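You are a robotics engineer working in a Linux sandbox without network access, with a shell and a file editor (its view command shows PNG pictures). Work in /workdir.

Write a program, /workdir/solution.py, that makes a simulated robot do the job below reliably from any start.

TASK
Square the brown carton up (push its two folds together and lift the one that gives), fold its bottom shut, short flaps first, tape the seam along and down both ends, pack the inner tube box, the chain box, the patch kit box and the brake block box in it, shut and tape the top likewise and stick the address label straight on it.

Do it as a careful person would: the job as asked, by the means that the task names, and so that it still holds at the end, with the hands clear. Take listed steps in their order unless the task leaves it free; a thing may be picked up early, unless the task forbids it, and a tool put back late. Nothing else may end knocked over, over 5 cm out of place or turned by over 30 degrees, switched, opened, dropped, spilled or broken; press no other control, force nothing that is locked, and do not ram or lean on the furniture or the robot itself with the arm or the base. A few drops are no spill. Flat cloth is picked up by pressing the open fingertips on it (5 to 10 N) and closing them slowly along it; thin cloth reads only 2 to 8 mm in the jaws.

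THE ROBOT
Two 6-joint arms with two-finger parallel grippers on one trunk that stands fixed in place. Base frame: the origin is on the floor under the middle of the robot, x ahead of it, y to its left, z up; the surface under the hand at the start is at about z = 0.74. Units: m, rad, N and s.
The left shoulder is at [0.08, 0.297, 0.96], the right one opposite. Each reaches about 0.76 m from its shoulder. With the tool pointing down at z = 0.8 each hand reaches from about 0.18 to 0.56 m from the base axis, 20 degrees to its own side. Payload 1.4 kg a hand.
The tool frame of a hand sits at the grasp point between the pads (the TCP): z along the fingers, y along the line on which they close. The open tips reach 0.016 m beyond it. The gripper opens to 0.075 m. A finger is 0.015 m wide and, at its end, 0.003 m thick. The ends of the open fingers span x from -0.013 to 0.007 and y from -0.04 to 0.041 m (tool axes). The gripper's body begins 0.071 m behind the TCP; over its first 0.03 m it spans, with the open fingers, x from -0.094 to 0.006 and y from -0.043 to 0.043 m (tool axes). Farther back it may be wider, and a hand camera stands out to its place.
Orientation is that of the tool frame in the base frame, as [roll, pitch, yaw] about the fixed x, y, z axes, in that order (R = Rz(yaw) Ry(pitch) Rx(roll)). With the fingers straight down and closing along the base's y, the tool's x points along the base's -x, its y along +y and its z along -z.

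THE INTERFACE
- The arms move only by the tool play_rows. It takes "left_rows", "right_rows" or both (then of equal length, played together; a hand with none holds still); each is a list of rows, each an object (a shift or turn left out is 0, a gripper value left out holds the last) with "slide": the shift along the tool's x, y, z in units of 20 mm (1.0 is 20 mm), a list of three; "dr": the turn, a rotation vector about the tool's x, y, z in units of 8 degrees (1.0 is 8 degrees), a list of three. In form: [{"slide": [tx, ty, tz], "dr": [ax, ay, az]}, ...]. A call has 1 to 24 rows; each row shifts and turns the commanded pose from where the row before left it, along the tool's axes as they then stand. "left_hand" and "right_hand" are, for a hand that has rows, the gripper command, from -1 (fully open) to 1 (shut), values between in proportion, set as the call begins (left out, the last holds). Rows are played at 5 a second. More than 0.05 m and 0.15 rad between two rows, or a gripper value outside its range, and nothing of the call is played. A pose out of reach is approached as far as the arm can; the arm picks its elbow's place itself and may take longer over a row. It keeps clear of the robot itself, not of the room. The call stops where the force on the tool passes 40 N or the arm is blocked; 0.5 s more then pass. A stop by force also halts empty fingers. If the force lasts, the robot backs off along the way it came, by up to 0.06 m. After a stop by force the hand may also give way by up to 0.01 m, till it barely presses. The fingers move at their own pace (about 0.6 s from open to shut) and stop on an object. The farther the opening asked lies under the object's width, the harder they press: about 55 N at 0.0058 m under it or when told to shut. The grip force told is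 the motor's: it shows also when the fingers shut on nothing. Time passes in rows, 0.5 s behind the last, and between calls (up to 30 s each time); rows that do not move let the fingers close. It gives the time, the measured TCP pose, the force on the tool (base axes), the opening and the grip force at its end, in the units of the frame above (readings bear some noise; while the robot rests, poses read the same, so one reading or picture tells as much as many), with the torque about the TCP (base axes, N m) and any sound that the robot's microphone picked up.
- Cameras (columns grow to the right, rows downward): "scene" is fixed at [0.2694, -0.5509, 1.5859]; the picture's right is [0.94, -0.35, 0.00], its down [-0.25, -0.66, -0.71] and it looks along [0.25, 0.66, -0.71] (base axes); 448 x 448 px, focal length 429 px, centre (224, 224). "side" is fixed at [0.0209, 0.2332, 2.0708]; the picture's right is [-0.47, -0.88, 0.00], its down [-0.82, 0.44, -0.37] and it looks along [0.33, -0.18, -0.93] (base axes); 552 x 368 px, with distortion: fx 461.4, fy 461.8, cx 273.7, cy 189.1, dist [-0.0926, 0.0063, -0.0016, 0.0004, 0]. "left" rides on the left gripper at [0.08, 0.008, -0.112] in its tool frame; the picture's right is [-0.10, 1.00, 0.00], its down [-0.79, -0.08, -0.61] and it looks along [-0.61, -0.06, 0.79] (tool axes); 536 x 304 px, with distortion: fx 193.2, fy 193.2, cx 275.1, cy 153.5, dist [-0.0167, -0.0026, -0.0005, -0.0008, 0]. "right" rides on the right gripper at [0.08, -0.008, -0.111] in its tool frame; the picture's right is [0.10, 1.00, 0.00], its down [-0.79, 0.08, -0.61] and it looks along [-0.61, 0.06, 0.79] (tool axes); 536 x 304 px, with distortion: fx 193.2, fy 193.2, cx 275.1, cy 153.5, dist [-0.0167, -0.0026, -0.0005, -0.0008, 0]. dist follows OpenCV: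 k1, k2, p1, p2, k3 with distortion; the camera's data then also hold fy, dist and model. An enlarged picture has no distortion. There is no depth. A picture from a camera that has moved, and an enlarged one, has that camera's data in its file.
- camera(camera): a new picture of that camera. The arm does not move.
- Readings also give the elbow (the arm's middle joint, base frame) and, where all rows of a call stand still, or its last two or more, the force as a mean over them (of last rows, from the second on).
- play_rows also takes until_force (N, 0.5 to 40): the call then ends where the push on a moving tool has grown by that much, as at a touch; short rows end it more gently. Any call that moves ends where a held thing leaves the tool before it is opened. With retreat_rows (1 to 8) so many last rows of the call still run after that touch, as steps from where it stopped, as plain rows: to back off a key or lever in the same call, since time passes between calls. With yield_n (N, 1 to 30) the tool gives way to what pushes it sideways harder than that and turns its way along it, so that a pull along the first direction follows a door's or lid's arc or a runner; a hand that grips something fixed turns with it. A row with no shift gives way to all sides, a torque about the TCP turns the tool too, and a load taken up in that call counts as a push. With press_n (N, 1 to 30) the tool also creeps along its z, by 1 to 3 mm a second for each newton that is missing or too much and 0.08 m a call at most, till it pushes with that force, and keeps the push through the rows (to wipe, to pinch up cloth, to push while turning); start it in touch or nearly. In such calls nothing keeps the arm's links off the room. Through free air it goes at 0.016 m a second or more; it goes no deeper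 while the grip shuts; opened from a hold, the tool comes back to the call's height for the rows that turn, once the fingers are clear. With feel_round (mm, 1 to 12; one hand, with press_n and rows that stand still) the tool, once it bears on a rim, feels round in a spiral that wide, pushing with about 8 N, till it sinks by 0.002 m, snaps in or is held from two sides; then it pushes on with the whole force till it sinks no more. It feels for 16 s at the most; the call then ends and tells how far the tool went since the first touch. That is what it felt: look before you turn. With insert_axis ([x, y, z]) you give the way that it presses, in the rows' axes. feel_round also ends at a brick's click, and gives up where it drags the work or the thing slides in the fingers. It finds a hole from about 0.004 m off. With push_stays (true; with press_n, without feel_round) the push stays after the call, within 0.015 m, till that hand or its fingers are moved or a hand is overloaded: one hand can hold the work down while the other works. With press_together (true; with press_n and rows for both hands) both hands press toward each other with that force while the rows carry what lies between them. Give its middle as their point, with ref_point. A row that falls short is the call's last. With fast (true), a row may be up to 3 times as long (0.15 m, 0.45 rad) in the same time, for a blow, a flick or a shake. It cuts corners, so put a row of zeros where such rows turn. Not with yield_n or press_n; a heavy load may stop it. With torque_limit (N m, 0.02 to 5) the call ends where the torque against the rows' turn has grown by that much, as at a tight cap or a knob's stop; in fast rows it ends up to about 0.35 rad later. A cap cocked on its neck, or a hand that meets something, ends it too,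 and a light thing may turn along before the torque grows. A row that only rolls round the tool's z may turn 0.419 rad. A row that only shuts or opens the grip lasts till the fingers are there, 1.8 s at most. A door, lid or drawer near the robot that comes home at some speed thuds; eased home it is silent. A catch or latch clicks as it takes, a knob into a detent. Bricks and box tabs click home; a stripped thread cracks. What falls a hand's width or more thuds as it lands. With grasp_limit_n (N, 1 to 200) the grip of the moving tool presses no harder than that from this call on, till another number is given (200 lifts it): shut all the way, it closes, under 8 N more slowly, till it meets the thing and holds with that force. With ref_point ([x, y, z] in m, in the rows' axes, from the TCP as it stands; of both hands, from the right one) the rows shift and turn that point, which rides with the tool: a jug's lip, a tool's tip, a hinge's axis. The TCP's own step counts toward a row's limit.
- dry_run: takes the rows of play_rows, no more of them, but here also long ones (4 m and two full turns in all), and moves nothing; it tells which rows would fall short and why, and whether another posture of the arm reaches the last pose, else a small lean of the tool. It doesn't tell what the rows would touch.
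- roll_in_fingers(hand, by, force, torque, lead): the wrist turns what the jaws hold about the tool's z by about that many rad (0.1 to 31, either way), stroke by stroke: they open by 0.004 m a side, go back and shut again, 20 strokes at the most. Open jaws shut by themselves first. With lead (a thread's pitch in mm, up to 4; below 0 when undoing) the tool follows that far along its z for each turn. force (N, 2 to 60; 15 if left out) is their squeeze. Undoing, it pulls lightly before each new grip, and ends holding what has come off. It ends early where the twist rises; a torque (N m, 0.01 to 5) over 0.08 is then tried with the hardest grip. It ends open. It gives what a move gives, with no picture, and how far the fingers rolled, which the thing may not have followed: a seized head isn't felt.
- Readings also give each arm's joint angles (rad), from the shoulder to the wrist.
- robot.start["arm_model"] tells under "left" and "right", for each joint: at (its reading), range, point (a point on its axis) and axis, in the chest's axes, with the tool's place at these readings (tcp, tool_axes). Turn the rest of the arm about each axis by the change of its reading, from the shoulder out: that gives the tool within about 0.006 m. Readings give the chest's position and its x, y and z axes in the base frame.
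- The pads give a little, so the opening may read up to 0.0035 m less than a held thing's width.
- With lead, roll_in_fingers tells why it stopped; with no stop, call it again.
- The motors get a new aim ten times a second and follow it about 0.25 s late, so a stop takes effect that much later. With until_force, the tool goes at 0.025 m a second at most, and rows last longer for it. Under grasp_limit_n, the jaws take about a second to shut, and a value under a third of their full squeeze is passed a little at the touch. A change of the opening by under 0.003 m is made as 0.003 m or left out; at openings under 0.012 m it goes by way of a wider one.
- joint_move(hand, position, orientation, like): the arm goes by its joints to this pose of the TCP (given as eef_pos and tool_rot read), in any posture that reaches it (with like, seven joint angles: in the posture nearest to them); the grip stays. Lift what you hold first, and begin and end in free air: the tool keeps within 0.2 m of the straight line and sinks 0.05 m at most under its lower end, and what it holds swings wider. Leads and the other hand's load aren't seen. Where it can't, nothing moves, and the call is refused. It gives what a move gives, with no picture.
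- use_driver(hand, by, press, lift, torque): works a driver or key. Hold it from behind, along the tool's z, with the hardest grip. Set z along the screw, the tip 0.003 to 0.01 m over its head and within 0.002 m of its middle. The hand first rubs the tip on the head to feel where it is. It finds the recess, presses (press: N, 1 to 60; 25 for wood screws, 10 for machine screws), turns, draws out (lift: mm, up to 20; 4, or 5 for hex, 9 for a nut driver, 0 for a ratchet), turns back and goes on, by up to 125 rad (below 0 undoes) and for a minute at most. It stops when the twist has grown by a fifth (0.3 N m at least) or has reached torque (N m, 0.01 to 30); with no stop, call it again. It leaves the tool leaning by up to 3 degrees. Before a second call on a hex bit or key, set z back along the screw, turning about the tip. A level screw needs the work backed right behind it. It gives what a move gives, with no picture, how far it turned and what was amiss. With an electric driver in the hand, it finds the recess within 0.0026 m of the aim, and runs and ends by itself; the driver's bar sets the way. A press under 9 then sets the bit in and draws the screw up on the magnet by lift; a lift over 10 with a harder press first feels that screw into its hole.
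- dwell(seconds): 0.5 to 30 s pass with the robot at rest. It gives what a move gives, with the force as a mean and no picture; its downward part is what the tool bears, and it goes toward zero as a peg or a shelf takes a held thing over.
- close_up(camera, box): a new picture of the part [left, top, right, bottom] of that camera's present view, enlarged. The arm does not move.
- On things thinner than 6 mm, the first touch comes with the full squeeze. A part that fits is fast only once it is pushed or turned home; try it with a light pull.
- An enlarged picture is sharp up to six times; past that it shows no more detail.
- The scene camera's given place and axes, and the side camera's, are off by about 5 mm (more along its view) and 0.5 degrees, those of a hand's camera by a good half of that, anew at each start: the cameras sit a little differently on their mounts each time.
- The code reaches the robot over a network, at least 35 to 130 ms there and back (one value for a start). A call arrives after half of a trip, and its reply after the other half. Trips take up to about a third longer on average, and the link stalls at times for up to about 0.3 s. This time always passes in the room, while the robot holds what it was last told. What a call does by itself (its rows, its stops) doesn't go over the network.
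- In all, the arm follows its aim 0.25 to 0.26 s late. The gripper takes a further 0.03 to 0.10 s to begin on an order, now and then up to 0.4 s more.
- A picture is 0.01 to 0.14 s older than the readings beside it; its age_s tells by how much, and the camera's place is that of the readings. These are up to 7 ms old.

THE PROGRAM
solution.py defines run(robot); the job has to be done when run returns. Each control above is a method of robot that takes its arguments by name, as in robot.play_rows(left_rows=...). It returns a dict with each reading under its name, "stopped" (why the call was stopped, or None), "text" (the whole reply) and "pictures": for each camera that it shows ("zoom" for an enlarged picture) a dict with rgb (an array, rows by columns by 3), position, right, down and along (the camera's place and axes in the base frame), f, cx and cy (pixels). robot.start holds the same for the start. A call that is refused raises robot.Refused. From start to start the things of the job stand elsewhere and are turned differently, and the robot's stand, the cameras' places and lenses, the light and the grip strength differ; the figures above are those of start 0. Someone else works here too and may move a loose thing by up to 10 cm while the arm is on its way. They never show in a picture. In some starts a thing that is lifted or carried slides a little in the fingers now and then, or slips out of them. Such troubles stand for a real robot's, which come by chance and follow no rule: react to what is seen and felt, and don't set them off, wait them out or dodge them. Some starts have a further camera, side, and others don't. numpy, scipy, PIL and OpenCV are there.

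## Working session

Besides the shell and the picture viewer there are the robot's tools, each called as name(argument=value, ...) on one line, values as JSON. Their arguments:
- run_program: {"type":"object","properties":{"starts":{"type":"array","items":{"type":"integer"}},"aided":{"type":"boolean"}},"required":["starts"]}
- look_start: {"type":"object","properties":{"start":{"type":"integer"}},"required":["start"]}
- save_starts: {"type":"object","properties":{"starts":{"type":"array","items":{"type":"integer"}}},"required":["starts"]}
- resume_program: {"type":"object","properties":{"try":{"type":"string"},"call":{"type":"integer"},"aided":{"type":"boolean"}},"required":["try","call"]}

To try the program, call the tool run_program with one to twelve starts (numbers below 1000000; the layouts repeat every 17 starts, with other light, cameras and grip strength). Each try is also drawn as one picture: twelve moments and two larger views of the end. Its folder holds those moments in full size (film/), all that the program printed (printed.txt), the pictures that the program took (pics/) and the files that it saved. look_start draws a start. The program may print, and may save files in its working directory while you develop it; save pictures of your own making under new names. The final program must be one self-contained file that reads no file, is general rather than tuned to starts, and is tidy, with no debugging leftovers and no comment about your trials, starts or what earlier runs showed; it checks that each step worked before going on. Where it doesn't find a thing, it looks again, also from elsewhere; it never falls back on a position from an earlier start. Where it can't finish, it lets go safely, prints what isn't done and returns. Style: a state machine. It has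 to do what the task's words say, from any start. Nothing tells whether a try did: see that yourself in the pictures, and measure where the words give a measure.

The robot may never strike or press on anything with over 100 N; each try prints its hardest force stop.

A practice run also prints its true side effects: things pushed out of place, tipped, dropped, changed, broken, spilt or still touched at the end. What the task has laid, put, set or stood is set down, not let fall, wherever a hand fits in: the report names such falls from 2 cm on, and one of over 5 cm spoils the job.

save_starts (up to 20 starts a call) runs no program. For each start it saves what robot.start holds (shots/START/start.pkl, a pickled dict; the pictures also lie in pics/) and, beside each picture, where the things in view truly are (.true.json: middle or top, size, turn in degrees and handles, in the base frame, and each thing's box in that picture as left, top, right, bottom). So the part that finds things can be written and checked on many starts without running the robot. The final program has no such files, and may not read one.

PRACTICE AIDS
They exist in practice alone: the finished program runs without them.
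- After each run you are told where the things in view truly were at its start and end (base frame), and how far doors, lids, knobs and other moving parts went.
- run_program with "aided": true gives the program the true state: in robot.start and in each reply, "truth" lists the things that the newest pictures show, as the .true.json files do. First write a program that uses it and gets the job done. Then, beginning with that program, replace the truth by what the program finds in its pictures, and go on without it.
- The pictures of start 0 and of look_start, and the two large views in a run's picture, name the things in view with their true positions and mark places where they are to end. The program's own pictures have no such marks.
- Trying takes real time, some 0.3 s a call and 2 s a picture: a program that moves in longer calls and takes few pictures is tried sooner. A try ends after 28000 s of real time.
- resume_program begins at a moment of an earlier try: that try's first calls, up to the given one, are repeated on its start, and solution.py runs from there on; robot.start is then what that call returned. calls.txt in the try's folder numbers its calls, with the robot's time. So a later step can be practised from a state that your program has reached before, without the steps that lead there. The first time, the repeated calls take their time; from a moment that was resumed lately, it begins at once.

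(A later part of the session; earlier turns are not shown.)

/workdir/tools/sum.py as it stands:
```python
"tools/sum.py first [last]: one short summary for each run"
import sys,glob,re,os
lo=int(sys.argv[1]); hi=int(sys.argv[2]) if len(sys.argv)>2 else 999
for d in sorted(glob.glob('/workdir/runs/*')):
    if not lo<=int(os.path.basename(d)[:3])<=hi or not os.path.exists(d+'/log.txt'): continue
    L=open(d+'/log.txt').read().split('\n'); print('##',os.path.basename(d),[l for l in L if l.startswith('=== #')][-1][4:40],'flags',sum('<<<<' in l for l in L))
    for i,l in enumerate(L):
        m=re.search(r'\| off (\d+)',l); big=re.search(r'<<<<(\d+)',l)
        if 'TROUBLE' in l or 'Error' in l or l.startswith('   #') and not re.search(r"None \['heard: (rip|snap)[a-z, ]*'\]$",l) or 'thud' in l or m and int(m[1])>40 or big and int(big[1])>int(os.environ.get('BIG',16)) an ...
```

```bash
cd /workdir; cat src/55_eyes.py
```

```text
# ---------------------------------------------------------------- finding things

def alone(block):
    return [block]


def gun_reds(gun):
    """The gun's handle, and its hub as a twelve-sided disc."""
    hub = [Block(ROLL + 0.025 * UP, turn(UP, angle), vec(0.0345, 0.0092, 0.0002)) for angle in range(0, 180, 30)]
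    return [moved(part, ORIGIN, gun) for part in hub + [Block(HANDLE, LEVEL, HANDLE_HALF - vec(0.002, 0.0005, 0.001))]]


def box_look(**colours):
    return Look(alone, evidence(white=0, plaster=0, dark=0, **colours), printed=True)


LOOKS = {'carton': Look(Carton.blocks, evidence(card=1, tape=1, dark=0, white=0, red=0, orange=0, yellow=0, green=0, blue=0), True),
         'gun': Look(gun_reds, evidence(red=1, dark=0, white=0, tape=0, orange=0)),
         'sign': Look(alone, evidence(white=1, dark=0, plaster=0, card=0, tape=0)),
         'feeder': Look(alone, evidence(dark=1, white=0)),
         'label': Look(alone, evidence(white=1, plaster=0, dark=-0.5)),
         'table': Look(alone, evidence(**{**dict.fromkeys(PALETTE, 0), 'wood': 1, 'plaster': -1, 'white': -1})),
         'inner tube box': box_look(blue=1),
         'chain box': box_look(yellow=1, tape=0, card=-0.3),
         'patch kit box': box_look(green=1),
         'brake block box': box_look(orange=1, tape=0.8, red=0, card=0)}

# How freely a thing shifts (m) and turns (degrees) in a fit, and how far it is sought.
ON_TABLE, IN_HAND = vec(0.02, 0.02, 0, 0, 0, 8), vec(0.005, 0.002, 0.005, 1, 5, 2)
NEARBY, ANYWHERE = vec(0.13, 0.13, 50), vec(0.33, 0.65, 180)
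WORKSPACE = vec(0.42, -0.05, TABLE)
TAPE_GAIN = 0.12    # how much warmer in colour tape is than card, at least
HALVES = {'feeder': FEEDER_HALF, 'gun': GUN_HALF, **{name: slot.half for name, slot in SLOTS.items()}}


class Sighting(namedtuple('Sighting', 'thing support doubt')):
    """A pose of a thing, and how much of the pictures speaks for it and against it, in whole views of it."""

    def worth(self):
        return self.support - 2 * self.doubt

    def trusted(self):
        return self.support > 0.25 and self.doubt < 0.6 * self.support


def nudged(thing, x):
    """A thing shifted and turned by six numbers; for the carton, nine more bend its corner and its flaps."""
    centre, axes = thing.centre + x[:3], rotation(x[3:6] * DEG) @ thing.axes
    if isinstance(thing, Block):
        return thing._replace(centre=centre, axes=axes)
    corner, *bends = np.r_[x[6:], np.zeros(9)]
    carton = thing.changed(centre, axes, thing.corner + corner)
    return (carton if carton.upper_end() else carton.resting()).changed(
        flaps={key: min(angle + bend, 90 if key[0] in LONG_SIDES else 130) for (key, angle), bend in zip(thing.flaps.items(), bends)})


def scan(look, guess, pictures, reach):
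    """The pose, within a reach of the guess, that puts most of a thing on pixels of its colour."""
    random = np.random.default_rng(0)
    blocks = look.parts(guess)
    areas = vec(*[np.sort(block.half)[1:].prod() for block in blocks])
    points = np.array([blocks[i].centre - guess.centre + blocks[i].axes @ (blocks[i].half * np.sin(random.uniform(-1.3, 1.3, 3)))
                       for i in random.choice(len(blocks), 90, p=areas / areas.sum())])
    moves = random.uniform(-1, 1, (6000, 3)) * reach
    for strictness, step in ((0, 1), (0.5, 0.6), (1, 0.3), (2, 0.15), (2, 0)):
        places = guess.centre + moves[:, None] * vec(1, 1, 0) + points @ turn(UP, -moves[:, 2])
        seen = (picture.evidence_at(places) for picture in pictures)
        votes = sum(np.where(part > 0, part, strictness * part).sum(1) for part in seen)
        moves = np.repeat(moves[np.argsort(-votes)[:30]], 40, 0)
        moves += random.normal(0, step, moves.shape) * np.minimum(reach, (0.012, 0.012, 15))
    return nudged(guess, vec(*moves[0, :2], 0, 0, 0, moves[0, 2]))


def locate(look, guesses, pictures, others, spread, reach):
    """The best sighting of a thing in some pictures: near one of the guesses, or else within reach of them."""
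    def refined(guess):
        reaches = (0.022, 0.012, 0.007, 0.004) if look.creased else (0.012, 0.008, 0.005, 0.003)
        thing = nudged(guess, fit(lambda x: look.parts(nudged(guess, x)), spread, pictures, reaches, look.creased))
        votes = sum(picture.agreement(look.parts(thing), guesses[0].centre) for picture in pictures)
        return Sighting(thing, *votes / max(4 * np.sort(block.half)[1:].prod() for block in look.parts(thing)))

    for picture in pictures:
        picture.attend(look, others)
    near = max(map(refined, guesses), key=Sighting.worth)
    if near.support > 0.5 and near.doubt < 0.02 * near.support:
        return near
    return max([near] + [refined(scan(look, guess, pictures, reach)) for guess in guesses], key=Sighting.worth)


def flat_carton_in(pictures):
    flat = Carton(WORKSPACE, axes_from(AHEAD, LEFT), 2).resting()
    return locate(LOOKS['carton'], [flat], pictures, TRUNK, ON_TABLE, vec(0.25, 0.35, 60)).thing


def play_of(carton):
    """How far the carton's pose, corner and flaps are likely to be from what is expected."""
    if carton.corner < 45:
        return np.r_[ON_TABLE, 6, np.full(8, 0.5)]
    covered = {end: min(carton.flaps[side, end] for side in LONG_SIDES) > 80 for end in (TOP, BOTTOM)}
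    return np.r_[ON_TABLE, 1 if max(carton.flaps.values()) > 80 else 6,
                 [0 if covered[end] and side in SHORT_SIDES else 12 if end == carton.upper_end() else 4
                  for side, end in carton.flaps]]


def slid(hold, x):
    return hold._replace(point=hold.point + hold.axes @ x[:3], axes=hold.axes @ rotation(x[3:] * DEG))


def pose_held(arm, hold, thing):
    return moved(ORIGIN._replace(half=thing.half), Block(*hold[:3]), Block(*arm.measured(hold.at)[:3]))


class Eyes:
    """Takes the pictures, and keeps the world up to date with them."""

    def __init__(self, hands, world):
        self.hands, self.world = hands, world
        data = hands.robot.start['pictures']
        self.cameras = {None: Camera('scene', data['scene']), **{arm: Camera(arm.name, data[arm.name], arm) for arm in hands.arms}}
        self.first = {arm: Picture(camera, data[camera.name], hands) for arm, camera in self.cameras.items()}
        self.learn_tints(self.first.values())
        self.surveyed = False

    def learn_tints(self, pictures):
        for camera in self.cameras.values():
            camera.tint = tint_of(np.vstack([picture.colours[::4, ::4].reshape(-1, 3)
                                             for picture in pictures if picture.camera is camera]))
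        for picture in pictures:
            picture.shares = None

    def shoot(self, arm=None):
        camera = self.cameras[arm]
        return Picture(camera, self.hands.robot.camera(camera=camera.name)['pictures'][camera.name], self.hands)

    def close_up(self, point, radius):
        """An enlarged picture by the scene camera of what lies round a point."""
        whole = self.first[None]
        pixel, depth = whole.project(point)
        half = min(radius * whole.focal[0] / depth, whole.size.min() / 2)
        pixel = np.clip(pixel, half, whole.size - half)
        reply = self.hands.robot.close_up(camera='scene', box=np.r_[pixel - half, pixel + half].astype(int).tolist())
        return Picture(self.cameras[None], reply['pictures']['zoom'], self.hands)

    def viewpoints(self, arm, point, blocks, count, direction=-UP):
        """Aims from which a hand's camera looks at a point, as unlike each other as can be."""
        lens = self.cameras[arm].mount
        index, across, distance = grid(np.arange(len(ATTITUDES)), (-0.45, 0, 0.45), (0.25, 0.33))
        sight = unit(np.outer(across, AHEAD) + vec(0, -0.3, 1)) @ lens.axes.T
        aims = Aim(point, ATTITUDES[index], lens.centre + distance[:, None] * sight)
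        aims = pick(aims, dot(aims.axes, sight[:, None]) @ unit(direction) > 0.72)
        blocks = [block._replace(margin=block.margin + 0.01) for block in blocks]
        q, cost = posture_costs(arm, Stage(aims, blocks, 0, self.hands.spheres_of_other(arm)))
        cost += np.maximum(0.27 - arm.chain(q).position[:, 0], 0) * 50
        q, chosen = q[cost < min(cost.min() + 0.5, UNFIT)], [arm.solve(arm.aim)]
        for _ in range(min(count, len(q))):
            chosen.append(q[np.argmax(np.min([norm((q - other) * LEVERS) for other in chosen], 0))])
        for i in range(1, len(chosen)):
            chosen[i:] = sorted(chosen[i:], key=lambda other: np.abs(other - chosen[i - 1]).max())
        return [arm.aim_of(q) for q in chosen[1:]]

    def calibrate(self, carton, pictures):
        """Find how the arms and cameras are off, from pictures of a carton that lay still; give its pose."""
        def model(x):
            for arm, part in zip(self.hands.arms, x[6:24].reshape(2, 9)):
                taught = arm.joints(vec(0.35, 0.2 * arm.side, 0.85), DOWN)
                arm.offset, arm.shift = part[:6], part[6:] + arm.chain(taught).position - arm.chain(taught + part[:6]).position
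            for camera, part in zip(self.cameras.values(), x[24:].reshape(3, 6)):
                camera.error = part
            for picture in pictures:
                picture.place()
            return nudged(carton, x[:6]).blocks()

        arm_spread = np.r_[vec(0.8, 0.6, 0.7, 3, 2, 3) * DEG, 0.004, 0.004, 0.004]
        scene_spread, hand_spread = np.r_[0.006, 0.006, 0.01, [0.5 * DEG] * 3], np.r_[0.003, 0.003, 0.006, [0.3 * DEG] * 3]
        spread = np.r_[ON_TABLE, arm_spread, arm_spread, scene_spread, hand_spread, hand_spread]
        x = fit(model, spread, pictures, (0.06, 0.045, 0.03, 0.02, 0.012, 0.007, 0.004, 0.003), False)
        model(x)
        for arm in self.hands.arms:
            arm.aim = arm.aim_of(arm.true_joints(arm.wanted - arm.trim))
        return nudged(carton, x[:6])

    def survey(self):
        """Look at the flat carton from many sides, to learn both where things are and how the arms are off."""
        pictures = list(self.first.values())
        self.take_in(pictures + self.look_round((2 * flat_carton_in(pictures).centre + WORKSPACE) / 3, UNSEEN, 8))

    def take_in(self, pictures):
        """Calibrate, and find everything; twice over, since things hide each other."""
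        things = self.world.things
        self.learn_tints(pictures)
        things['carton'] = self.calibrate(flat_carton_in(pictures), pictures)
        self.find_table(pictures)
        sign = Block(vec(self.world.table_edge + 0.52, things['carton'].centre[1], TABLE + 0.131), turn(LEFT, 35), SIGN_HALF)
        things['sign'] = self.sight('sign', [sign], pictures, vec(0.07, 0.2, 20)).thing
        for name, half in HALVES.items():
            things[name] = self.sight(name, [Block(WORKSPACE + half[2] * UP, LEVEL, half)], pictures, ANYWHERE).thing
        for name in ('carton', *HALVES):
            self.seek(name, [things[name]], pictures)
        feeder = things['feeder'].centre
        label = self.seek('label', [Block(vec(*feeder[:2], LABEL_HEIGHT), LEVEL, LABEL_HALF)], pictures, vec(0.05, 0.05, 180))
        if (feeder - label.centre) @ label.axes[:, 0] < 0:
            things['label'] = label._replace(axes=turn(UP, 180) @ label.axes)
        self.surveyed = True

    def find_table(self, pictures):
        """Find the table's front edge, and the walls and shelves at its ends, in a map of where wood shows."""
        xs, ys = np.arange(-0.1, 1.2, 0.005), np.arange(-1.1, 0.9, 0.005)
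        points = np.stack(np.broadcast_arrays(xs[:, None], ys, TABLE), -1)
        for picture in pictures:
            picture.attend(LOOKS['table'], self.world.carton.blocks() + TRUNK)
        seen = np.array([picture.evidence_at(points) for picture in pictures])
        wood = seen.sum(0) / (np.abs(seen).sum(0) + 1)
        sums = cv2.matchTemplate(np.float32(wood), np.ones(np.rint(TABLE_SIZE / 0.005).astype(int), np.float32), cv2.TM_CCORR)
        front, right = np.unravel_index(sums.argmax(), sums.shape)
        self.world.table_edge = xs[front]
        self.world.walls = [Block(vec(0, ys[right] + beyond, 1), LEVEL, vec(1.5, 0.1, 1), margin)
                            for beyond, margin in ((-0.1, 0), (TABLE_SIZE[1] + 0.1, 0.04))]

    def look_round(self, point, blocks, count):
        """Pictures of what lies round a point, from several places by each hand that is free; it ends raised."""
        hands, pictures = self.hands, []
        hands.travel(hands.right, hands.right.raised(), blocks)
        for arm in [arm for arm in hands.arms if not arm.aim.force.any()]:
            for i, aim in enumerate(self.viewpoints(arm, point, blocks, count)):
                hands.travel(arm, aim, blocks, rest=1)
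                pictures += [self.shoot(arm)] + [self.close_up(point, 0.3) for _ in range(i % 4 == 0)]
            hands.travel(arm, arm.raised(), blocks)
        return pictures + [self.shoot()]

    def glance(self, point, radius):
        """Pictures of what lies round a point, by the cameras that have it in view from where they are."""
        pictures = [self.close_up(point, radius)]
        for arm in self.hands.arms:
            lens = moved(self.cameras[arm].mount, ORIGIN, Block(*arm.measured()[:3]))
            x, y, z = (point - lens.centre) @ lens.axes
            if max(abs(x) - 1.4 * z, abs(y) - 0.8 * z) < radius / 3:
                pictures.append(self.shoot(arm))
        return pictures

    def sight(self, name, guesses, pictures, reach=NEARBY):
        spread = play_of(guesses[0]) if name == 'carton' else ON_TABLE
        return locate(LOOKS[name], guesses, pictures, self.world.all_but(name, *['carton'] * (name == 'label')), spread, reach)

    def find(self, name, *expected):
        """Find a thing where it is expected or was last seen, or near there, without moving."""
        guesses = expected or [self.world.things[name]]
        sighting = self.sight(name, guesses, self.glance(guesses[0].centre, 0.28 if name in ('carton', 'gun') else 0.17))
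        if not sighting.trusted():
            raise Trouble(f'the {name} is not to be seen')
        self.world.things[name] = sighting.thing
        return sighting.thing

    def find_held(self, arm, name, hold, thing):
        """A hold as the pictures show it: the thing may have shifted and turned between the pads."""
        def parts(guess):
            return LOOKS[name].parts(pose_held(arm, guess, thing))

        def refined(guess):
            found = slid(guess, fit(lambda x: parts(slid(guess, x)), IN_HAND, pictures, (0.012, 0.008, 0.005, 0.003), False))
            return Sighting(found, *sum(picture.agreement(parts(found), centre) for picture in pictures))

        centre = pose_held(arm, hold, thing).centre
        pictures = self.glance(centre, 2 * thing.half[0])
        for picture in pictures:
            picture.attend(LOOKS[name], self.world.all_but())
        near, *turned = (refined(slid(hold, vec(0, 0, 0, 0, angle, 0))) for angle in (0, -26, -13, 13, 26))
        return max([near._replace(support=1.05 * near.support)] + turned, key=Sighting.worth).thing

    def tape_gains(self, picture):
        """By how much the seam and the middles of the end walls are warmer in colour than the card beside them."""
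        lid = self.world.carton.lid()
        spots = [vec(along, 0, 0.002) for along in (-0.08, 0, 0.08)] + [vec(side * 0.115, 0, -0.025) for side in (-1, 1)]
        points = lid.centre + (np.array(spots)[:, None] + np.outer((-0.05, -0.006, 0.006, 0.05), LEFT)) @ lid.axes.T
        facing = dot(unit(picture.pose.centre - points), (np.array([UP, UP, UP, -AHEAD, AHEAD]) @ lid.axes.T)[:, None])
        picture.attend(LOOKS['carton'], self.world.clutter())
        pixels, depth = picture.project(points)
        warmth = np.where(picture.shows(pixels, depth) & (facing > 0.25), picture.sample(picture.colours[..., 0], pixels), np.nan)
        return np.nan_to_num(warmth[:, 1:3].min(1) - np.fmax(warmth[:, 0], warmth[:, 3]))

    def tape_shows(self):
        """Whether tape is to be seen all along the seam and on both end walls; the hands look where need be."""
        hands, carton, blocks = self.hands, self.world.carton, self.world.everything()
        shows = self.tape_gains(self.close_up(carton.centre, 0.2)) > TAPE_GAIN
        for arm in hands.arms:
            out = arm.side * carton.along()
            for aim in self.viewpoints(arm, carton.centre + LENGTH / 2 * out, blocks, 3, -out - 0.7 * UP):
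                if not shows.all():
                    hands.travel(arm, aim, blocks, rest=1)
                    shows |= self.tape_gains(self.shoot(arm)) > TAPE_GAIN
            hands.travel(arm, arm.raised(), blocks)
        return shows.all()

    def seek(self, name, guesses, pictures, reach=NEARBY):
        """Find a thing in these pictures; failing that, look from above where it was, then all over the table."""
        sighting = self.sight(name, guesses, pictures, reach)
        for point in (guesses[0].centre, WORKSPACE + 0.3 * LEFT, WORKSPACE - 0.3 * LEFT):
            if not sighting.trusted():
                pictures = self.look_round(point, self.world.everything(), 2)
                sighting = self.sight(name, [nudged(guess, np.r_[(point - guess.centre)[:2], np.zeros(4)]) for guess in guesses],
                                      pictures, reach + vec(0.12, 0.12, 0))
        if not sighting.trusted():
            raise Trouble(f'the {name} is nowhere to be found')
        self.world.things[name] = sighting.thing
        return sighting.thing
```

```bash
cd /workdir; cat src/50_vision.py; cat exp/ev.py
```

```text
# ---------------------------------------------------------------- pictures

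# Colours as (warmth, greenness, lightness); the first two count from the card's, the last from the table's.
PALETTE = {'card': (0, 0, 0.1), 'wood': (-0.23, -0.02, 0), 'plaster': (-0.35, -0.04, 0.25),
           'white': (-0.42, -0.05, 0.7), 'dark': (-0.42, -0.05, -0.6), 'blue': (-1.05, -0.09, -0.1),
           'green': (-0.45, 0.33, 0), 'yellow': (0.5, 0.32, 0), 'red': (0.4, -0.37, 0),
           'tape': (0.42, 0.06, 0), 'orange': (0.72, -0.03, 0.1)}

Look = namedtuple('Look', 'parts evidence creased printed', defaults=(False, False))
Look.__doc__ = "How a thing shows: its blocks at a pose, and how much each colour speaks for it."
Edges = namedtuple('Edges', 'index pixels across')


def evidence(**weights):
    return vec(*[weights.get(name, -1) for name in PALETTE])


def colours_of(rgb):
    red, green, blue = np.moveaxis(np.log(cv2.GaussianBlur(np.float32(rgb), (0, 0), 0.7) + 8), -1, 0)
    return np.stack([red - blue, green - (red + blue) / 2, (red + green + blue) / 3], -1)


def tint_of(colours):
    """The colour of card to a camera, from where the peaks of card, wood and grey things lie."""
    warmth = max(np.arange(0.3, 0.68, 0.01), key=lambda card: sum(
        np.sum(np.abs(colours[:, 0] - card - PALETTE[name][0]) < 0.03) ** 0.5 for name in ('card', 'wood', 'dark')))
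    return np.median(colours[np.abs(colours[:, 0] - warmth) < 0.05], 0) * vec(1, 1, 0)


def depths(origin, rays, blocks):
    """How far along each ray the first of the blocks lies."""
    nearest, rays = np.full(len(rays), np.inf), np.float32(rays.T)
    for block in blocks:
        slope = 1 / (np.float32(block.axes.T) @ rays + 1e-12)
        middle, half = np.float32((block.centre - origin) @ block.axes)[:, None], np.float32(block.half)[:, None]
        enter, leave = (middle * slope - half * np.abs(slope)).max(0), (middle * slope + half * np.abs(slope)).min(0)
        nearest = np.where((enter > 0) & (enter < leave), np.minimum(enter, nearest), nearest)
    return nearest


@lru_cache(maxsize=None)
def edge_pattern(half):
    """Points on the longer edges of a block, each followed by the direction of its edge."""
    rows, spacing = [], np.clip(max(half) / 8, 0.006, 0.03)
    for axis in np.flatnonzero(np.array(half) > 0.004):
        count = int(np.ceil(2 * half[axis] / spacing))
        points = np.stack(grid((2 * np.arange(count) + 1) / count - 1, (-1, 1), (-1, 1)), -1)
        rows += [[*point, *LEVEL[axis]] for point in np.roll(points, axis, 1) * half]
    return np.array(rows)


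def edges_of(blocks):
    patterns = [(block, edge_pattern(tuple(block.half))) for block in blocks]
    return (np.vstack([block.centre + pattern[:, :3] @ block.axes.T for block, pattern in patterns]),
            np.vstack([pattern[:, 3:] @ block.axes.T for block, pattern in patterns]))


def pose_in(data):
    return Block(vec(*data['position']), axes_from(vec(*data['along']), vec(*data['right'])), ZERO)


class Camera:
    """The scene camera, or the one on an arm's hand."""

    def __init__(self, name, data, arm=None):
        self.name, self.arm = name, arm
        self.mount = arm and moved(pose_in(data), Block(*arm.chain(arm.read)[:2], ZERO), ORIGIN)
        self.error = np.zeros(6)    # shift and turn on its mount
        self.tint = None


class Picture:
    """A picture, where it was taken from, and what of it the arms hide."""

    STRIDE = 4

    def __init__(self, camera, data, hands):
        self.camera, arm = camera, camera.arm
        self.focal, self.middle = vec(data['f'], data.get('fy', data['f'])), vec(data['cx'], data['cy']) - 0.5
        lens = np.r_[np.c_[np.diag(self.focal), self.middle], [UP]]
        self.colours = colours_of(cv2.undistort(data['rgb'], lens, np.array(data.get('dist', np.zeros(5)))))
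        self.size = vec(*self.colours.shape[1::-1])
        self.given = pose_in(data)
        self.reading = arm and arm.joints(*moved(ORIGIN, camera.mount, self.given)[:2])
        self.place()
        self.lattice = np.stack(grid(*(np.arange(0, size, self.STRIDE) for size in self.size)), -1)
        self.arms = self.arm_depths(hands)
        self.shares = self.image = self.outline = self.cover = None

    def place(self):
        """Work out the camera's true pose from the present calibration."""
        camera, pose = self.camera, self.given
        if camera.arm:
            pose = moved(camera.mount, ORIGIN, Block(*camera.arm.aim_of(camera.arm.true_joints(self.reading))[:3]))
        self.pose = moved(Block(camera.error[:3], rotation(camera.error[3:]), ZERO), ORIGIN, pose)

    def project(self, points):
        local = (points - self.pose.centre) @ self.pose.axes
        return self.middle + self.focal * local[..., :2] / np.maximum(local[..., 2:], 1e-3), local[..., 2]

    def rays(self, pixels):
        return ((pixels - self.middle) / self.focal) @ self.pose.axes[:, :2].T + self.pose.axes[:, 2]

    def depths(self, pixels, blocks):
        return depths(self.pose.centre, self.rays(pixels), blocks)

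    def arm_depths(self, hands):
        rays, nearest = self.rays(self.lattice), np.full(len(self.lattice), 9.0)
        length = norm(rays)
        for arm in hands.arms:
            centres, radii = arm.spheres(arm.true_joints(arm.read), hands.width(arm))
            for centre, radius in zip(centres - self.pose.centre, radii + 0.005):
                along = rays @ centre / length
                inside = radius ** 2 - centre @ centre + along ** 2
                enter = (along - np.sqrt(np.abs(inside))) / length
                nearest = np.where((inside > 0) & (enter > 0.02), np.minimum(enter, nearest), nearest)
        return nearest

    def attend(self, look, others):
        """Get ready to look for a thing that these other blocks may hide."""
        if self.shares is None:
            colours = self.colours - np.float32(self.camera.tint)
            colours[..., 2] -= np.median(np.r_[colours[np.abs(colours[..., 0] + 0.17) < 0.13][::7, 2], 4.6])
            colours = np.moveaxis(colours, -1, 0)
            gaps = np.stack([sum((weight * (part - value)) ** 2 for part, value, weight in zip(colours, colour, (1, 1.5, 0.2)))
                             for colour in PALETTE.values()])
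            self.shares = (gaps + 1e-4) ** -2
            self.shares /= self.shares.sum(0)
        self.image = np.tensordot(np.float32(look.evidence), self.shares, 1)
        self.outline = self.image + 0.6 * look.printed * self.shares[list(PALETTE).index('white')]
        self.cover = np.minimum(self.arms, self.depths(self.lattice, others))

    def shows(self, pixels, depth):
        cell = np.clip(np.rint(pixels / self.STRIDE), 0, (self.size - 1) // self.STRIDE).astype(int)
        cover = self.cover.reshape(int(np.ceil(self.size[0] / self.STRIDE)), -1)[cell[..., 0], cell[..., 1]]
        return (depth > 0.02) & (depth < cover) & np.all((pixels > 1) & (pixels < self.size - 2), -1)

    @staticmethod
    def sample(image, pixels):
        return cv2.remap(image, np.float32(pixels), None, cv2.INTER_LINEAR, borderMode=cv2.BORDER_REPLICATE)

    def evidence_at(self, points):
        pixels, depth = self.project(points)
        return self.sample(self.image, pixels) * self.shows(pixels, depth)

    def agreement(self, blocks, point):
        """The areas within the blocks' outline that speak for and against them, as if they lay at this point."""
        votes = self.image[::self.STRIDE, ::self.STRIDE].T.ravel()[self.depths(self.lattice, blocks) < self.cover]
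        depth = max(self.project(point)[1], 0.6 * norm(point - self.pose.centre))
        return vec(votes[votes > 0].sum(), -votes[votes < 0].sum()) * (self.STRIDE * depth / self.focal[0]) ** 2

    def match(self, blocks, reach, creased):
        """Find the blocks' edges in the picture, within a reach (in metres) of where they should be."""
        points, ways = edges_of(blocks)
        pixels, depth = self.project(points)
        index = np.flatnonzero(self.shows(pixels, depth) & (depth < self.depths(pixels, blocks) + 0.002))
        pixels, depth = pixels[index], depth[index]
        along = unit(self.project(points[index] + 1e-3 * ways[index])[0] - pixels + 1e-9)
        across = along[:, ::-1] * vec(1, -1)
        if not len(index):
            return Edges(index, pixels, across)
        before, behind = (np.isfinite(self.depths(pixels + side * across, blocks)) for side in (-1, 1))
        outward, radius = before * 1.0 - behind, np.maximum(reach * self.focal[0] / depth, 3.5)
        places = np.linspace(-1.4, 1.4, 43)
        lines = pixels[:, None] + (radius[:, None] * places)[..., None] * across[:, None]
        offsets = places[:, None] - places[6:-6]
        kernel = -offsets * np.exp(-(offsets / 0.22) ** 2)
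        kernel /= np.abs(kernel).sum(0) / 2

        def steps(image):
            return np.mean([self.sample(image, lines + side * along[:, None]) for side in (-1.5, 0, 1.5)], 0) @ kernel

        light = np.tanh(np.abs(steps(self.colours[..., 2])) / 0.25)
        strength = np.maximum(outward[:, None] * steps(self.outline), 0) * (0.6 + light)
        strength += light * (outward == 0)[:, None] * (creased and reach < 0.013)
        best = np.argmax(strength * (1 - 0.4 * places[6:-6] ** 2), 1)
        near = strength ** 4 * (np.abs(np.arange(31) - best[:, None]) <= 2) + 1e-12
        found = (strength[np.arange(len(best)), best] > 0.3) & (best > 0) & (best < 30)
        pixels = pixels + (radius * (near @ places[6:-6]) / near.sum(1))[:, None] * across
        return Edges(index[found], pixels[found], (across * depth[:, None] / self.focal[0])[found])


def fit(model, spread, pictures, reaches, creased):
    """The parameters at which the edges of a model's blocks lie on those in the pictures.

    The spread tells how far each parameter is likely to be from zero.
    """
    x, moves = np.zeros(np.count_nonzero(spread)), np.diag(spread)[spread > 0]

    def misses(x):
        points = edges_of(model(x @ moves))[0]
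        return np.concatenate([dot(picture.project(points[edges.index])[0] - edges.pixels, edges.across)
                               for picture, edges in zip(pictures, found)])

    for reach in reaches:
        blocks = model(x @ moves)
        found = [picture.match(blocks, reach, creased) for picture in pictures]
        miss, step = misses(x), 0 * x
        slopes = np.array([(misses(x + 0.01 * way) - miss) / 0.01 for way in np.eye(len(x))])
        for scale in reach * vec(1, 0.5, 0.25, 0.25, 0.25):
            weight = 0.25 / (scale ** 2 + (miss + step @ slopes) ** 2)
            step = np.linalg.solve(slopes * weight @ slopes.T + np.eye(len(x)), -slopes * weight @ miss - x)
        x = x + step
    return x @ moves


"re-run recorded sightings: ev.py run [name] [from-to]"
exec(open('/workdir/exp/replay.py').read())
lo,hi=map(int,(sys.argv[3] if len(sys.argv)>3 else '0-9999').split('-'))
for rec in records(sys.argv[1]):
    if rec['kind']!='sight' or rec['who']=='take_in' or len(sys.argv)>2 and sys.argv[2] not in rec['name'] or not lo<=rec['n']<=hi: continue
    r,E,P=scene_of(rec); s=E.sight(r['name'],r['guesses'],P,*r['args']); t=true_thing(r['truth'],r['name'],r['guesses'][0]); txt,size=errors(r['name'],s.thing,t) if t else ('',0)
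    if size>float(os.environ.get('MIN',-1)) or not s.trusted(): print(r['n'],r['who'],r['name'],'%.2f/%.2f'%s[1:],txt,'<<<' if size>8 else '')
```

```bash
cd /workdir; ls runs | tail -14; export OMP_NUM_THREADS=1; head -20 exp/replay.py; cat tools/job.sh; head -5 tools/mock.py
```

```text
088_start13
089_start13
090_start3
091_start3
092_start3
093_start3
094_start100
094_start101
094_start102
094_start103
095_start100
096_start100
097_start100
098_start103
import sys,time,pickle,glob,json,os
exec(''.join(open(f).read() for f in sorted(glob.glob('/workdir/src/*.py'))+['/workdir/exp/dev.py']))
def draw(p,blocks,reach=None,creased=True,rgb=None,k=1):
    im=np.uint8(np.dstack([np.clip(p.image*60+128,0,255)]*3)) if rgb is None else rgb[...,::-1].copy(); im=cv2.resize(im,None,fx=k,fy=k)
    pts=edges_of(blocks)[0]; u,d=p.project(pts); ok=p.shows(u,d)&(d<p.depths(u,blocks)+.002)
    cv=cv2.resize(np.uint8(p.arms.reshape(int(np.ceil(p.size[0]/4)),-1).T<2),im.shape[1::-1],interpolation=0); im[...,0]=np.where(cv,150,im[...,0])
    for a in u[ok]: cv2.circle(im,tuple(np.int32((a+.5)*k)),1,(0,0,255),-1)
    if reach:
        for a in p.match(blocks,reach,creased).pixels: cv2.circle(im,tuple(np.int32((a+.5)*k)),0,(0,255,0),-1)
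    return im
def show(ims,cols,scale=1):
    h,w=max(i.shape[0] for i in ims),max(i.shape[1] for i in ims); M=np.zeros((h*-(-len(ims)//cols),w*cols,3),np.uint8)
    for j,i in enumerate(ims): M[j//cols*h:j//cols*h+i.shape[0],j%cols*w:j%cols*w+i.shape[1]]=i
    cv2.imwrite('/workdir/view/a.png',cv2.resize(M,None,fx=scale,fy=scale,interpolation=cv2.INTER_AREA))
class Rb: pass
def load_survey(path):
    R,T,T0=pickle.load(open(path,'rb')); r=Rb(); r.start={**R[0][2],'pictures':{n:d for n,d,_ in R[:3]}}; H=Hands(r); W=World(); E=Eyes(H,W); cams={c.name:c for c in E.cameras.values()}; P=[]
    for n,d,rep in R: H.note(rep); P.append(Picture(cams[n],d,H)); P[-1].rgb=cv2.undistort(d['rgb'],np.r_[np.c_[np.diag(P[-1].focal),P[-1].middle],[UP]],np.array(d.get('dist',np.zeros(5))))
    E.learn_tints(P); return E,P,T
exec(open('/workdir/exp/aid.py').read())
#!/bin/bash
# tools/job.sh "python args of drive" [more files]
cd /workdir; A="$1"; shift; cat src/*.py exp/dev.py exp/why.py exp/aid.py exp/drive.py > solution.py; echo "def run(robot): drive(robot,$A)" >> solution.py; cat /dev/null "$@" >> solution.py; python3 -m py_compile solution.py
"runs solution.py against an ideal robot without physics: tools/mock.py state.pkl|start"
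import sys,os,pickle,time; sys.path.insert(0,'/workdir')
import solution as S
from solution import *
import __main__
```

```bash
cd /workdir; export OMP_NUM_THREADS=1; (for r in 092_start3 094_start100; do MIN=8 python3 exp/ev.py $r > /tmp/ev_$r.txt 2>&1; done) > /dev/null 2>&1 &
cd /workdir; (for r in 094_start101 094_start102 094_start103; do MIN=8 python3 exp/ev.py $r > /tmp/ev_$r.txt 2>&1; done) > /dev/null 2>&1 &
cd /workdir; tools/job.sh "'/workdir/runs/094_start100/state375.pkl',until='lay_on_side',troubles=2,hybrid=True"
```

```text
(no output)
```

resume_program(try="094_start100", call=375, aided=true)

```text
start 100: the program ran to its end; ended at 1008 s after 183 calls; force stops 0; side effects: none; picture: runs/099_start100/film.png
truly, at the start (base frame, m): brown carton middle [0.5, -0.09, 0.742], turned -90.0 degrees; inner tube box middle [0.452, 0.116, 0.761], turned 168.0 degrees; brown carton inside top [0.455, -0.09, 0.823], turned -90.0 degrees; chain box middle [0.586, 0.09, 0.755], turned 106.0 degrees; patch kit box middle [0.56, 0.218, 0.752], turned -93.0 degrees; brake block box middle [0.494, 0.295, 0.755], turned 16.0 degrees; address label middle [0.675, 0.14, 0.815], turned -90.0 degrees; brown carton left bottom flap middle [0.413, -0.06, 0.748], turned to 0.0 degrees (shut 90.0, open 0.0); brown carton front bottom flap middle [0.409, -0.09, 0.742], turned to 0.0 degrees (shut 90.0, open 0.0); brown carton back bottom flap middle [0.409, -0.25, 0.751], turned to 0.0 degrees (shut 90.0, open 0.0); brown carton left wall middle [0.5, -0.06, 0.748], turned to 2.0 degrees (shut 90.0, open 0.0); brown carton right bottom flap middle [0.413, -0.28, 0.745], turned to -0.0 degrees (shut 90.0, open 0.0); brown carton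 back wall middle [0.5, -0.25, 0.751], turned to 178.0 degrees (shut 90.0, open 0.0); brown carton right wall middle [0.5, -0.28, 0.745], turned to 2.0 degrees (shut 90.0, open 0.0); brown carton left top flap middle [0.587, -0.06, 0.748], turned to 0.0 degrees (shut 90.0, open 0.0); brown carton front top flap middle [0.591, -0.09, 0.742], turned to 0.0 degrees (shut 90.0, open 0.0)
truly, at the end (base frame, m): brown carton middle [0.325, -0.083, 0.871], turned -93.0 degrees; inner tube box middle [0.512, 0.214, 0.761], turned 159.0 degrees; brown carton inside top [0.407, -0.086, 0.916], turned -93.0 degrees; chain box middle [0.599, 0.146, 0.755], turned 142.0 degrees; patch kit box middle [0.578, 0.253, 0.752], turned -111.0 degrees; brake block box middle [0.494, 0.295, 0.755], turned 16.0 degrees; address label middle [0.675, 0.14, 0.815], turned -90.0 degrees; brown carton right bottom flap middle [0.404, -0.158, 0.918], turned to 90.0 degrees (shut 90.0, open 0.0); brown carton front bottom flap middle [0.366, -0.084, 0.922], turned to 90.3 degrees (shut 90.0, open 0.0); brown carton right wall middle [0.402, -0.199, 0.871], turned to 89.4 degrees (shut 90.0, open 0.0); brown carton back bottom flap middle [0.448, -0.09, 0.922], turned to 90.2 degrees (shut 90.0, open 0.0); brown carton left bottom flap middle [0.41, -0.016, 0.918], turned to 90.0 degrees (shut 90.0, open 0.0); brown carton back wall middle [0.488, -0.092, 0.871], turned to 90.6 degrees (shut 90.0, open 0.0); brown carton right top flap middle [0.401, -0.199, 0.784], turned to -0.0 degrees (shut 90.0, open 0.0); door middle [-0.099, 0.472, 0.999], turned to 0.0 degrees (shut 0.0, open 100.0); brown carton left wall middle [0.412, 0.025, 0.871], turned to 89.4 degrees (shut 90.0, open 0.0)
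truly, parts that move: brown carton left bottom flap turns from 90 (shut) to 0 (open) degrees: 0 at the start, 0 to 90 on the way, 90 at the end; brown carton front bottom flap turns from 90 (shut) to 0 (open) degrees: 0 at the start, 0 to 90.3 on the way, 90.3 at the end; brown carton back bottom flap turns from 90 (shut) to 0 (open) degrees: 0 at the start, 0 to 90.3 on the way, 90.2 at the end; brown carton left wall turns from 90 (shut) to 0 (open) degrees: 2 at the start, 2 to 89.4 on the way, 89.4 at the end; brown carton right bottom flap turns from 90 (shut) to 0 (open) degrees: -0 at the start, -0 to 90 on the way, 90 at the end; brown carton back wall turns from 90 (shut) to 0 (open) degrees: 178 at the start, 90.6 to 178 on the way, 90.6 at the end; brown carton right wall turns from 90 (shut) to 0 (open) degrees: 2 at the start, 2 to 89.4 on the way, 89.4 at the end; brown carton left top flap turns from 90 (shut) to 0 (open) degrees: 0 at the start, -0.2 to 0 on the way, -0.2 at the end
```

```bash
cd /workdir; python3 tools/sum.py 99; grep -E "roll|felt|tape" runs/099_start100/log.txt | cut -c1-150 | head -40; tail -n 30 /tmp/ev_*.txt | cut -c1-150
```

```text
## 099_start100 #547 check_tape t=984 cpu=26  flags 6
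   #409 tape_far_end carton 0.408 -0.087 0.871 u87 z-1.00 th89 T0=-11 T1=5 | off 3 sl 2.75/0.04 1s -3 +6 -1 yaw-0.1 th+0 B1-40 T2-3 B3-43 <<<<43
   #517 tape_far_end carton 0.405 -0.087 0.871 u87 z-1.00 th89 T0=-8 T1=6 | off 2 sl 2.65/0.06 2s -3 +5 -0 yaw-0.3 th+0 B1-40 T2-3 B3-44 <<<<44
=== #375 tape t=650 cpu=0 
#393 tape carton 0.408 -0.087 0.871 u87 z-1.00 th89 T0=-11 B0=90 T1=2 B1=90 T2=-3 B2=90 B3=90 | off 2 sl 3.32/0.09 1s -5 +5 -1 yaw+0.2 th-1 T1+3 
   roll #401 [-0.126 -0.02  79.     4.     0.   ] [-123.   -4.  -17.]
   roll #402 [-0.126 -0.003 79.     2.5    0.   ] [-120.   -6.    6.]
   roll #403 [-0.121  0.003 79.     2.5    0.   ] [-114.   -5.   10.]
   roll #404 [-0.116  0.009 79.     2.5    0.   ] [-101.   -5.   15.]
   roll #405 [-0.015  0.012 92.     1.    -4.5  ] [-11.  -2.  13.]
=== #405 tape_far_end t=696 cpu=6 
#409 tape_far_end carton 0.408 -0.087 0.871 u87 z-1.00 th89 T0=-11 B0=90 T1=5 B1=90 B2=90 B3=90 | off 3 sl 2.75/0.04 1s -3 +6 -1 yaw-0.1 th+0 B1-40 T2
   roll #412 [ 0.085  0.012  0.     0.5   -4.   ] [86.  0. 10.]
#417 tape_far_end carton 0.406 -0.087 0.871 u87 z-1.00 th89 T0=-11 B0=90 T1=5 B1=90 B2=90 B3=90 | off 6 sl 4.45/0.02 0s -5 +1 +0 yaw-0.3 th-0 T0+3 
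   roll #419 [ 0.122  0.008  0.     0.    -1.   ] [123.   1.   5.]
   roll #420 [ 0.126 -0.005  0.     0.     0.   ] [125.   1.   3.]
   roll #421 [ 0.126 -0.005  0.     0.     0.   ] [130.   1.  -1.]
   roll #422 [ 0.126 -0.043  6.     0.     0.   ] [130.  -4. -37.]
=== #440 check_tape t=767 cpu=9 
#445 check_tape carton 0.406 -0.087 0.871 u87 z-1.00 th89 T0=-8 B0=90 T1=6 B1=90 B2=90 B3=90 | off 2 slr 3.66/0.05 0s -4 +3 -0 yaw-0.3 th+1  
=== #480 tape t=856 cpu=16 
#502 tape carton 0.405 -0.087 0.871 u87 z-1.00 th89 B0=90 T1=6 B1=90 B2=90 B3=90 | off 1 sl 3.20/0.18 1s -4 +4 -0 yaw+0.1 th-0 T0-8 
   roll #510 [-0.126 -0.02  79.     4.     0.   ] [-132.   -2.  -16.]
   roll #511 [-0.126 -0.003 79.     2.5    0.   ] [-123.   -6.    7.]
   roll #512 [-0.121  0.003 79.     2.5    0.   ] [-105.   -6.    9.]
   roll #513 [-0.015  0.012 92.     1.    -4.5  ] [-15.   5.   6.]
=== #513 tape_far_end t=907 cpu=22 
#517 tape_far_end carton 0.405 -0.087 0.871 u87 z-1.00 th89 T0=-8 B0=90 T1=6 B1=90 B2=90 B3=90 | off 2 sl 2.65/0.06 2s -3 +5 -0 yaw-0.3 th+0 B1-40 T2-
   roll #520 [ 0.085  0.012  0.     0.5   -4.   ] [84.  0. 19.]
#528 tape_far_end carton 0.405 -0.087 0.871 u87 z-1.00 th89 T0=-8 B0=90 T1=6 B1=90 B2=90 B3=90 | off 5 sl 3.69/0.07 0s -4 +1 +0 yaw-0.2 th-0  
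   roll #530 [ 0.122  0.008  0.     0.    -1.   ] [123.   0.  11.]
   roll #531 [ 0.126 -0.005  0.     0.     0.   ] [125.   1.   2.]
   roll #532 [ 0.126 -0.043  6.     0.     0.   ] [128.  -0. -37.]
=== #547 check_tape t=984 cpu=26 
#552 check_tape carton 0.407 -0.087 0.871 u87 z-1.00 th89 T0=-8 B0=90 T1=7 B1=90 B2=90 B3=90 | off 3 slr 3.72/0.04 0s -4 +4 -0 yaw-0.3 th+1  
==> /tmp/ev_092_start3.txt <==
204 fold_short_flaps carton 5.07/0.07 +2 +9 -1 yaw+0.0 th-6 B0+4 B1-5 T2-3 B2+7 <<<
220 pinch carton 8.22/0.10 +2 +1 -1 yaw+0.4 th-0 T0-9 T1+4 <<<
260 fold_long_flaps carton 3.95/0.07 +1 +2 -1 yaw+0.2 th-0 T0-10 <<<
280 tape carton 3.56/0.06 +2 +2 -1 yaw+0.0 th-0 T0-10 B2+3 <<<
323 sees_tape carton 2.58/0.03 -0 -8 -1 yaw-1.0 th+0 T0-8 B0+6 T2+6 B2+6 <<<
393 pack inner tube box 0.27/0.00 +4 -5 +0 yaw-2.4 <<<
542 put_down brake block box 0.19/0.13 +2 +0 +0 yaw-0.0 
611 pinch carton 5.76/0.17 -1 -4 +3 yaw-1.7 th-1 T0+3 T1+4 <<<
628 pinch carton 3.76/0.24 +2 -1 +3 yaw-1.1 th-2 T0+4 T1+3 B1-5 T2+5 T3-8 <<<
770 take_label label 0.00/0.43 +114 +17 -24 yaw-0.3 <<<

==> /tmp/ev_094_start100.txt <==
55 take_gun gun 2.99/0.02 -11 -1 +0 yaw-0.7 <<<
74 put_down gun 2.10/0.00 -12 -0 +0 yaw-0.4 <<<
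84 slide_flat carton 5.83/0.04 -9 +1 -0 yaw-0.5 th+0  <<<
88 slide_flat carton 6.20/0.03 -8 +1 -0 yaw-0.7 th-0  <<<
96 open_up carton 6.63/0.07 -9 +2 -0 yaw-0.5 th+0  <<<
108 open_up carton 7.07/0.11 -9 +1 +1 yaw-0.9 th+1  <<<
112 open_up carton 6.12/0.05 -8 +2 -0 yaw-0.3 th-0  <<<
122 open_up carton 6.74/0.11 -9 +1 +1 yaw-0.8 th+1  <<<
126 open_up carton 6.13/0.06 -8 +4 -1 yaw-0.5 th-1  <<<
136 open_up carton 6.64/0.11 -8 +1 +1 yaw-0.8 th+1  <<<
140 open_up carton 6.18/0.06 -7 +4 -2 yaw-0.8 th-1  <<<
182 open_up carton 5.44/0.07 -8 -2 -2 yaw-0.5 th-1  <<<
210 open_up carton 4.19/0.13 -8 -5 -1 yaw+1.5 th-4  <<<
231 take_stock carton 19.58/0.15 +3 +12 -2 yaw-1.8 th+2  <<<
231 take_stock chain box 3.27/0.32 -17 -13 +0 yaw+1.5 <<<
231 take_stock brake block box 1.44/0.28 -4 +5 +0 yaw-1.5 <<<
244 slide_flat carton 7.25/0.04 -8 +1 +1 yaw-0.6 th+1  <<<
252 open_up carton 6.84/0.08 -8 +1 +1 yaw-0.8 th+0 B2+3 <<<
264 open_up carton 6.08/0.17 -8 -2 +3 yaw-1.1 th+3 B2+3 <<<
270 open_up carton 6.56/0.06 -7 -0 +1 yaw-0.9 th+0  <<<
298 carry carton 6.62/0.09 -8 +0 +3 yaw-1.0 th-2 B2+5 <<<
335 pinch carton 8.08/0.09 -5 +3 -1 yaw-0.3 th-1 T0-10 T1+5 <<<
375 hold_seam carton 3.82/0.10 -5 +6 -1 yaw-0.1 th-0 T0-11 T2-3 <<<
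384 take_gun gun 0.54/0.01 -14 -1 +0 yaw-0.2 <<<
394 tape carton 3.34/0.10 -5 +5 -1 yaw+0.4 th-1 T0-11 <<<
408 tape carton 0.09/2.15 +39 -424 -183 yaw+84.1 th+1 B0+5 B1+31 B3+92 <<<

==> /tmp/ev_094_start101.txt <==
105 open_up carton 6.11/0.13 -3 -2 +7 yaw+0.1 th-6  <<<
139 carry carton 7.37/0.14 +0 -3 +6 yaw-0.4 th-1 T3-4 B3-9 <<<
177 pinch carton 8.21/0.09 +2 -0 -1 yaw-0.6 th+0 T0-10 B0+3 <<<
218 hold_seam carton 3.66/0.08 +1 +4 -1 yaw+0.2 th-0 T0-8 T2-4 <<<
239 tape carton 3.45/0.08 +1 +4 -1 yaw+0.4 th-1 T0-9 <<<
359 tape carton 2.17/0.08 +15 -0 -1 yaw-9.5 th+1 B1-5 T2-4 <<<
399 take_stock inner tube box 1.67/0.74 -23 +28 +0 yaw+81.6 <<<
399 take_stock chain box 0.73/0.06 +6 +0 +0 yaw+4.3 <<<
399 take_stock patch kit box 0.00/0.00 -15 -86 +0 yaw+64.8 <<<
399 take_stock brake block box 0.00/0.00 -0 -3 +0 yaw-1.2 
644 pack inner tube box 0.25/0.12 +1 -3 +0 yaw+1.2 
710 pack chain box 0.54/0.08 +1 +40 +0 yaw-0.3 <<<
930 take_stock carton 14.94/0.25 +1 +0 +0 yaw-0.3 th+0 T1+4 T3+35 <<<

==> /tmp/ev_094_start102.txt <==
103 open_up carton 5.92/0.15 -7 -1 +11 yaw-0.6 th-4  <<<
143 carry carton 7.32/0.30 -22 -4 -1 yaw-11.2 th+10 B1-4 B2-3 B3+7 <<<
375 take_stock chain box 2.49/0.20 -4 +7 +0 yaw-1.6 <<<
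392 take_stock chain box 2.51/0.19 -4 +6 +0 yaw-2.0 <<<
409 take_stock chain box 2.51/0.20 -4 +6 +0 yaw-1.8 <<<
426 take_stock chain box 2.55/0.17 -4 +7 +0 yaw-1.7 <<<

==> /tmp/ev_094_start103.txt <==
104 open_up carton 6.31/0.14 -2 -0 +7 yaw-0.2 th-7  <<<
189 take_stock carton 20.07/0.40 +2 -2 -1 yaw-0.5 th+1 B0-12 B3+3 <<<
231 pinch carton 8.00/0.10 +3 -0 -1 yaw-0.9 th-0 T0-9 <<<
270 hold_seam carton 3.92/0.09 +2 +1 -1 yaw+0.1 th+0 T0-10 T3-5 <<<
303 take_stock carton 12.02/1.30 +2 -1 -1 yaw-0.1 th-0 T0+6 B1+35 T3+6 B3+37 <<<
303 take_stock chain box 2.93/0.30 +1 +6 +0 yaw+4.1 <<<
420 tape carton 1.35/0.36 -7 -15 -5 yaw-0.4 th-2 T1+3 B3-12 <<<
457 take_stock chain box 3.32/0.45 +8 -0 +0 yaw+0.5 <<<
457 take_stock patch kit box 0.00/0.00 -45 -139 +0 yaw+13.8 <<<
457 take_stock brake block box 0.09/0.07 +29 -13 +0 yaw-8.5 <<<
466 carry carton 4.92/0.13 +6 +6 -1 yaw-0.6 th-1 B0+3 T2-4 B2+11 T3+3 <<<
588 take_stock carton 14.57/0.50 +7 +11 -1 yaw-2.7 th-1 B0+3 B1-3 B2+11 <<<
588 take_stock chain box 1.47/0.17 +2 +11 +0 yaw-0.1 <<<
588 take_stock brake block box 1.55/0.22 +4 +4 +0 yaw-2.5 <<<
```

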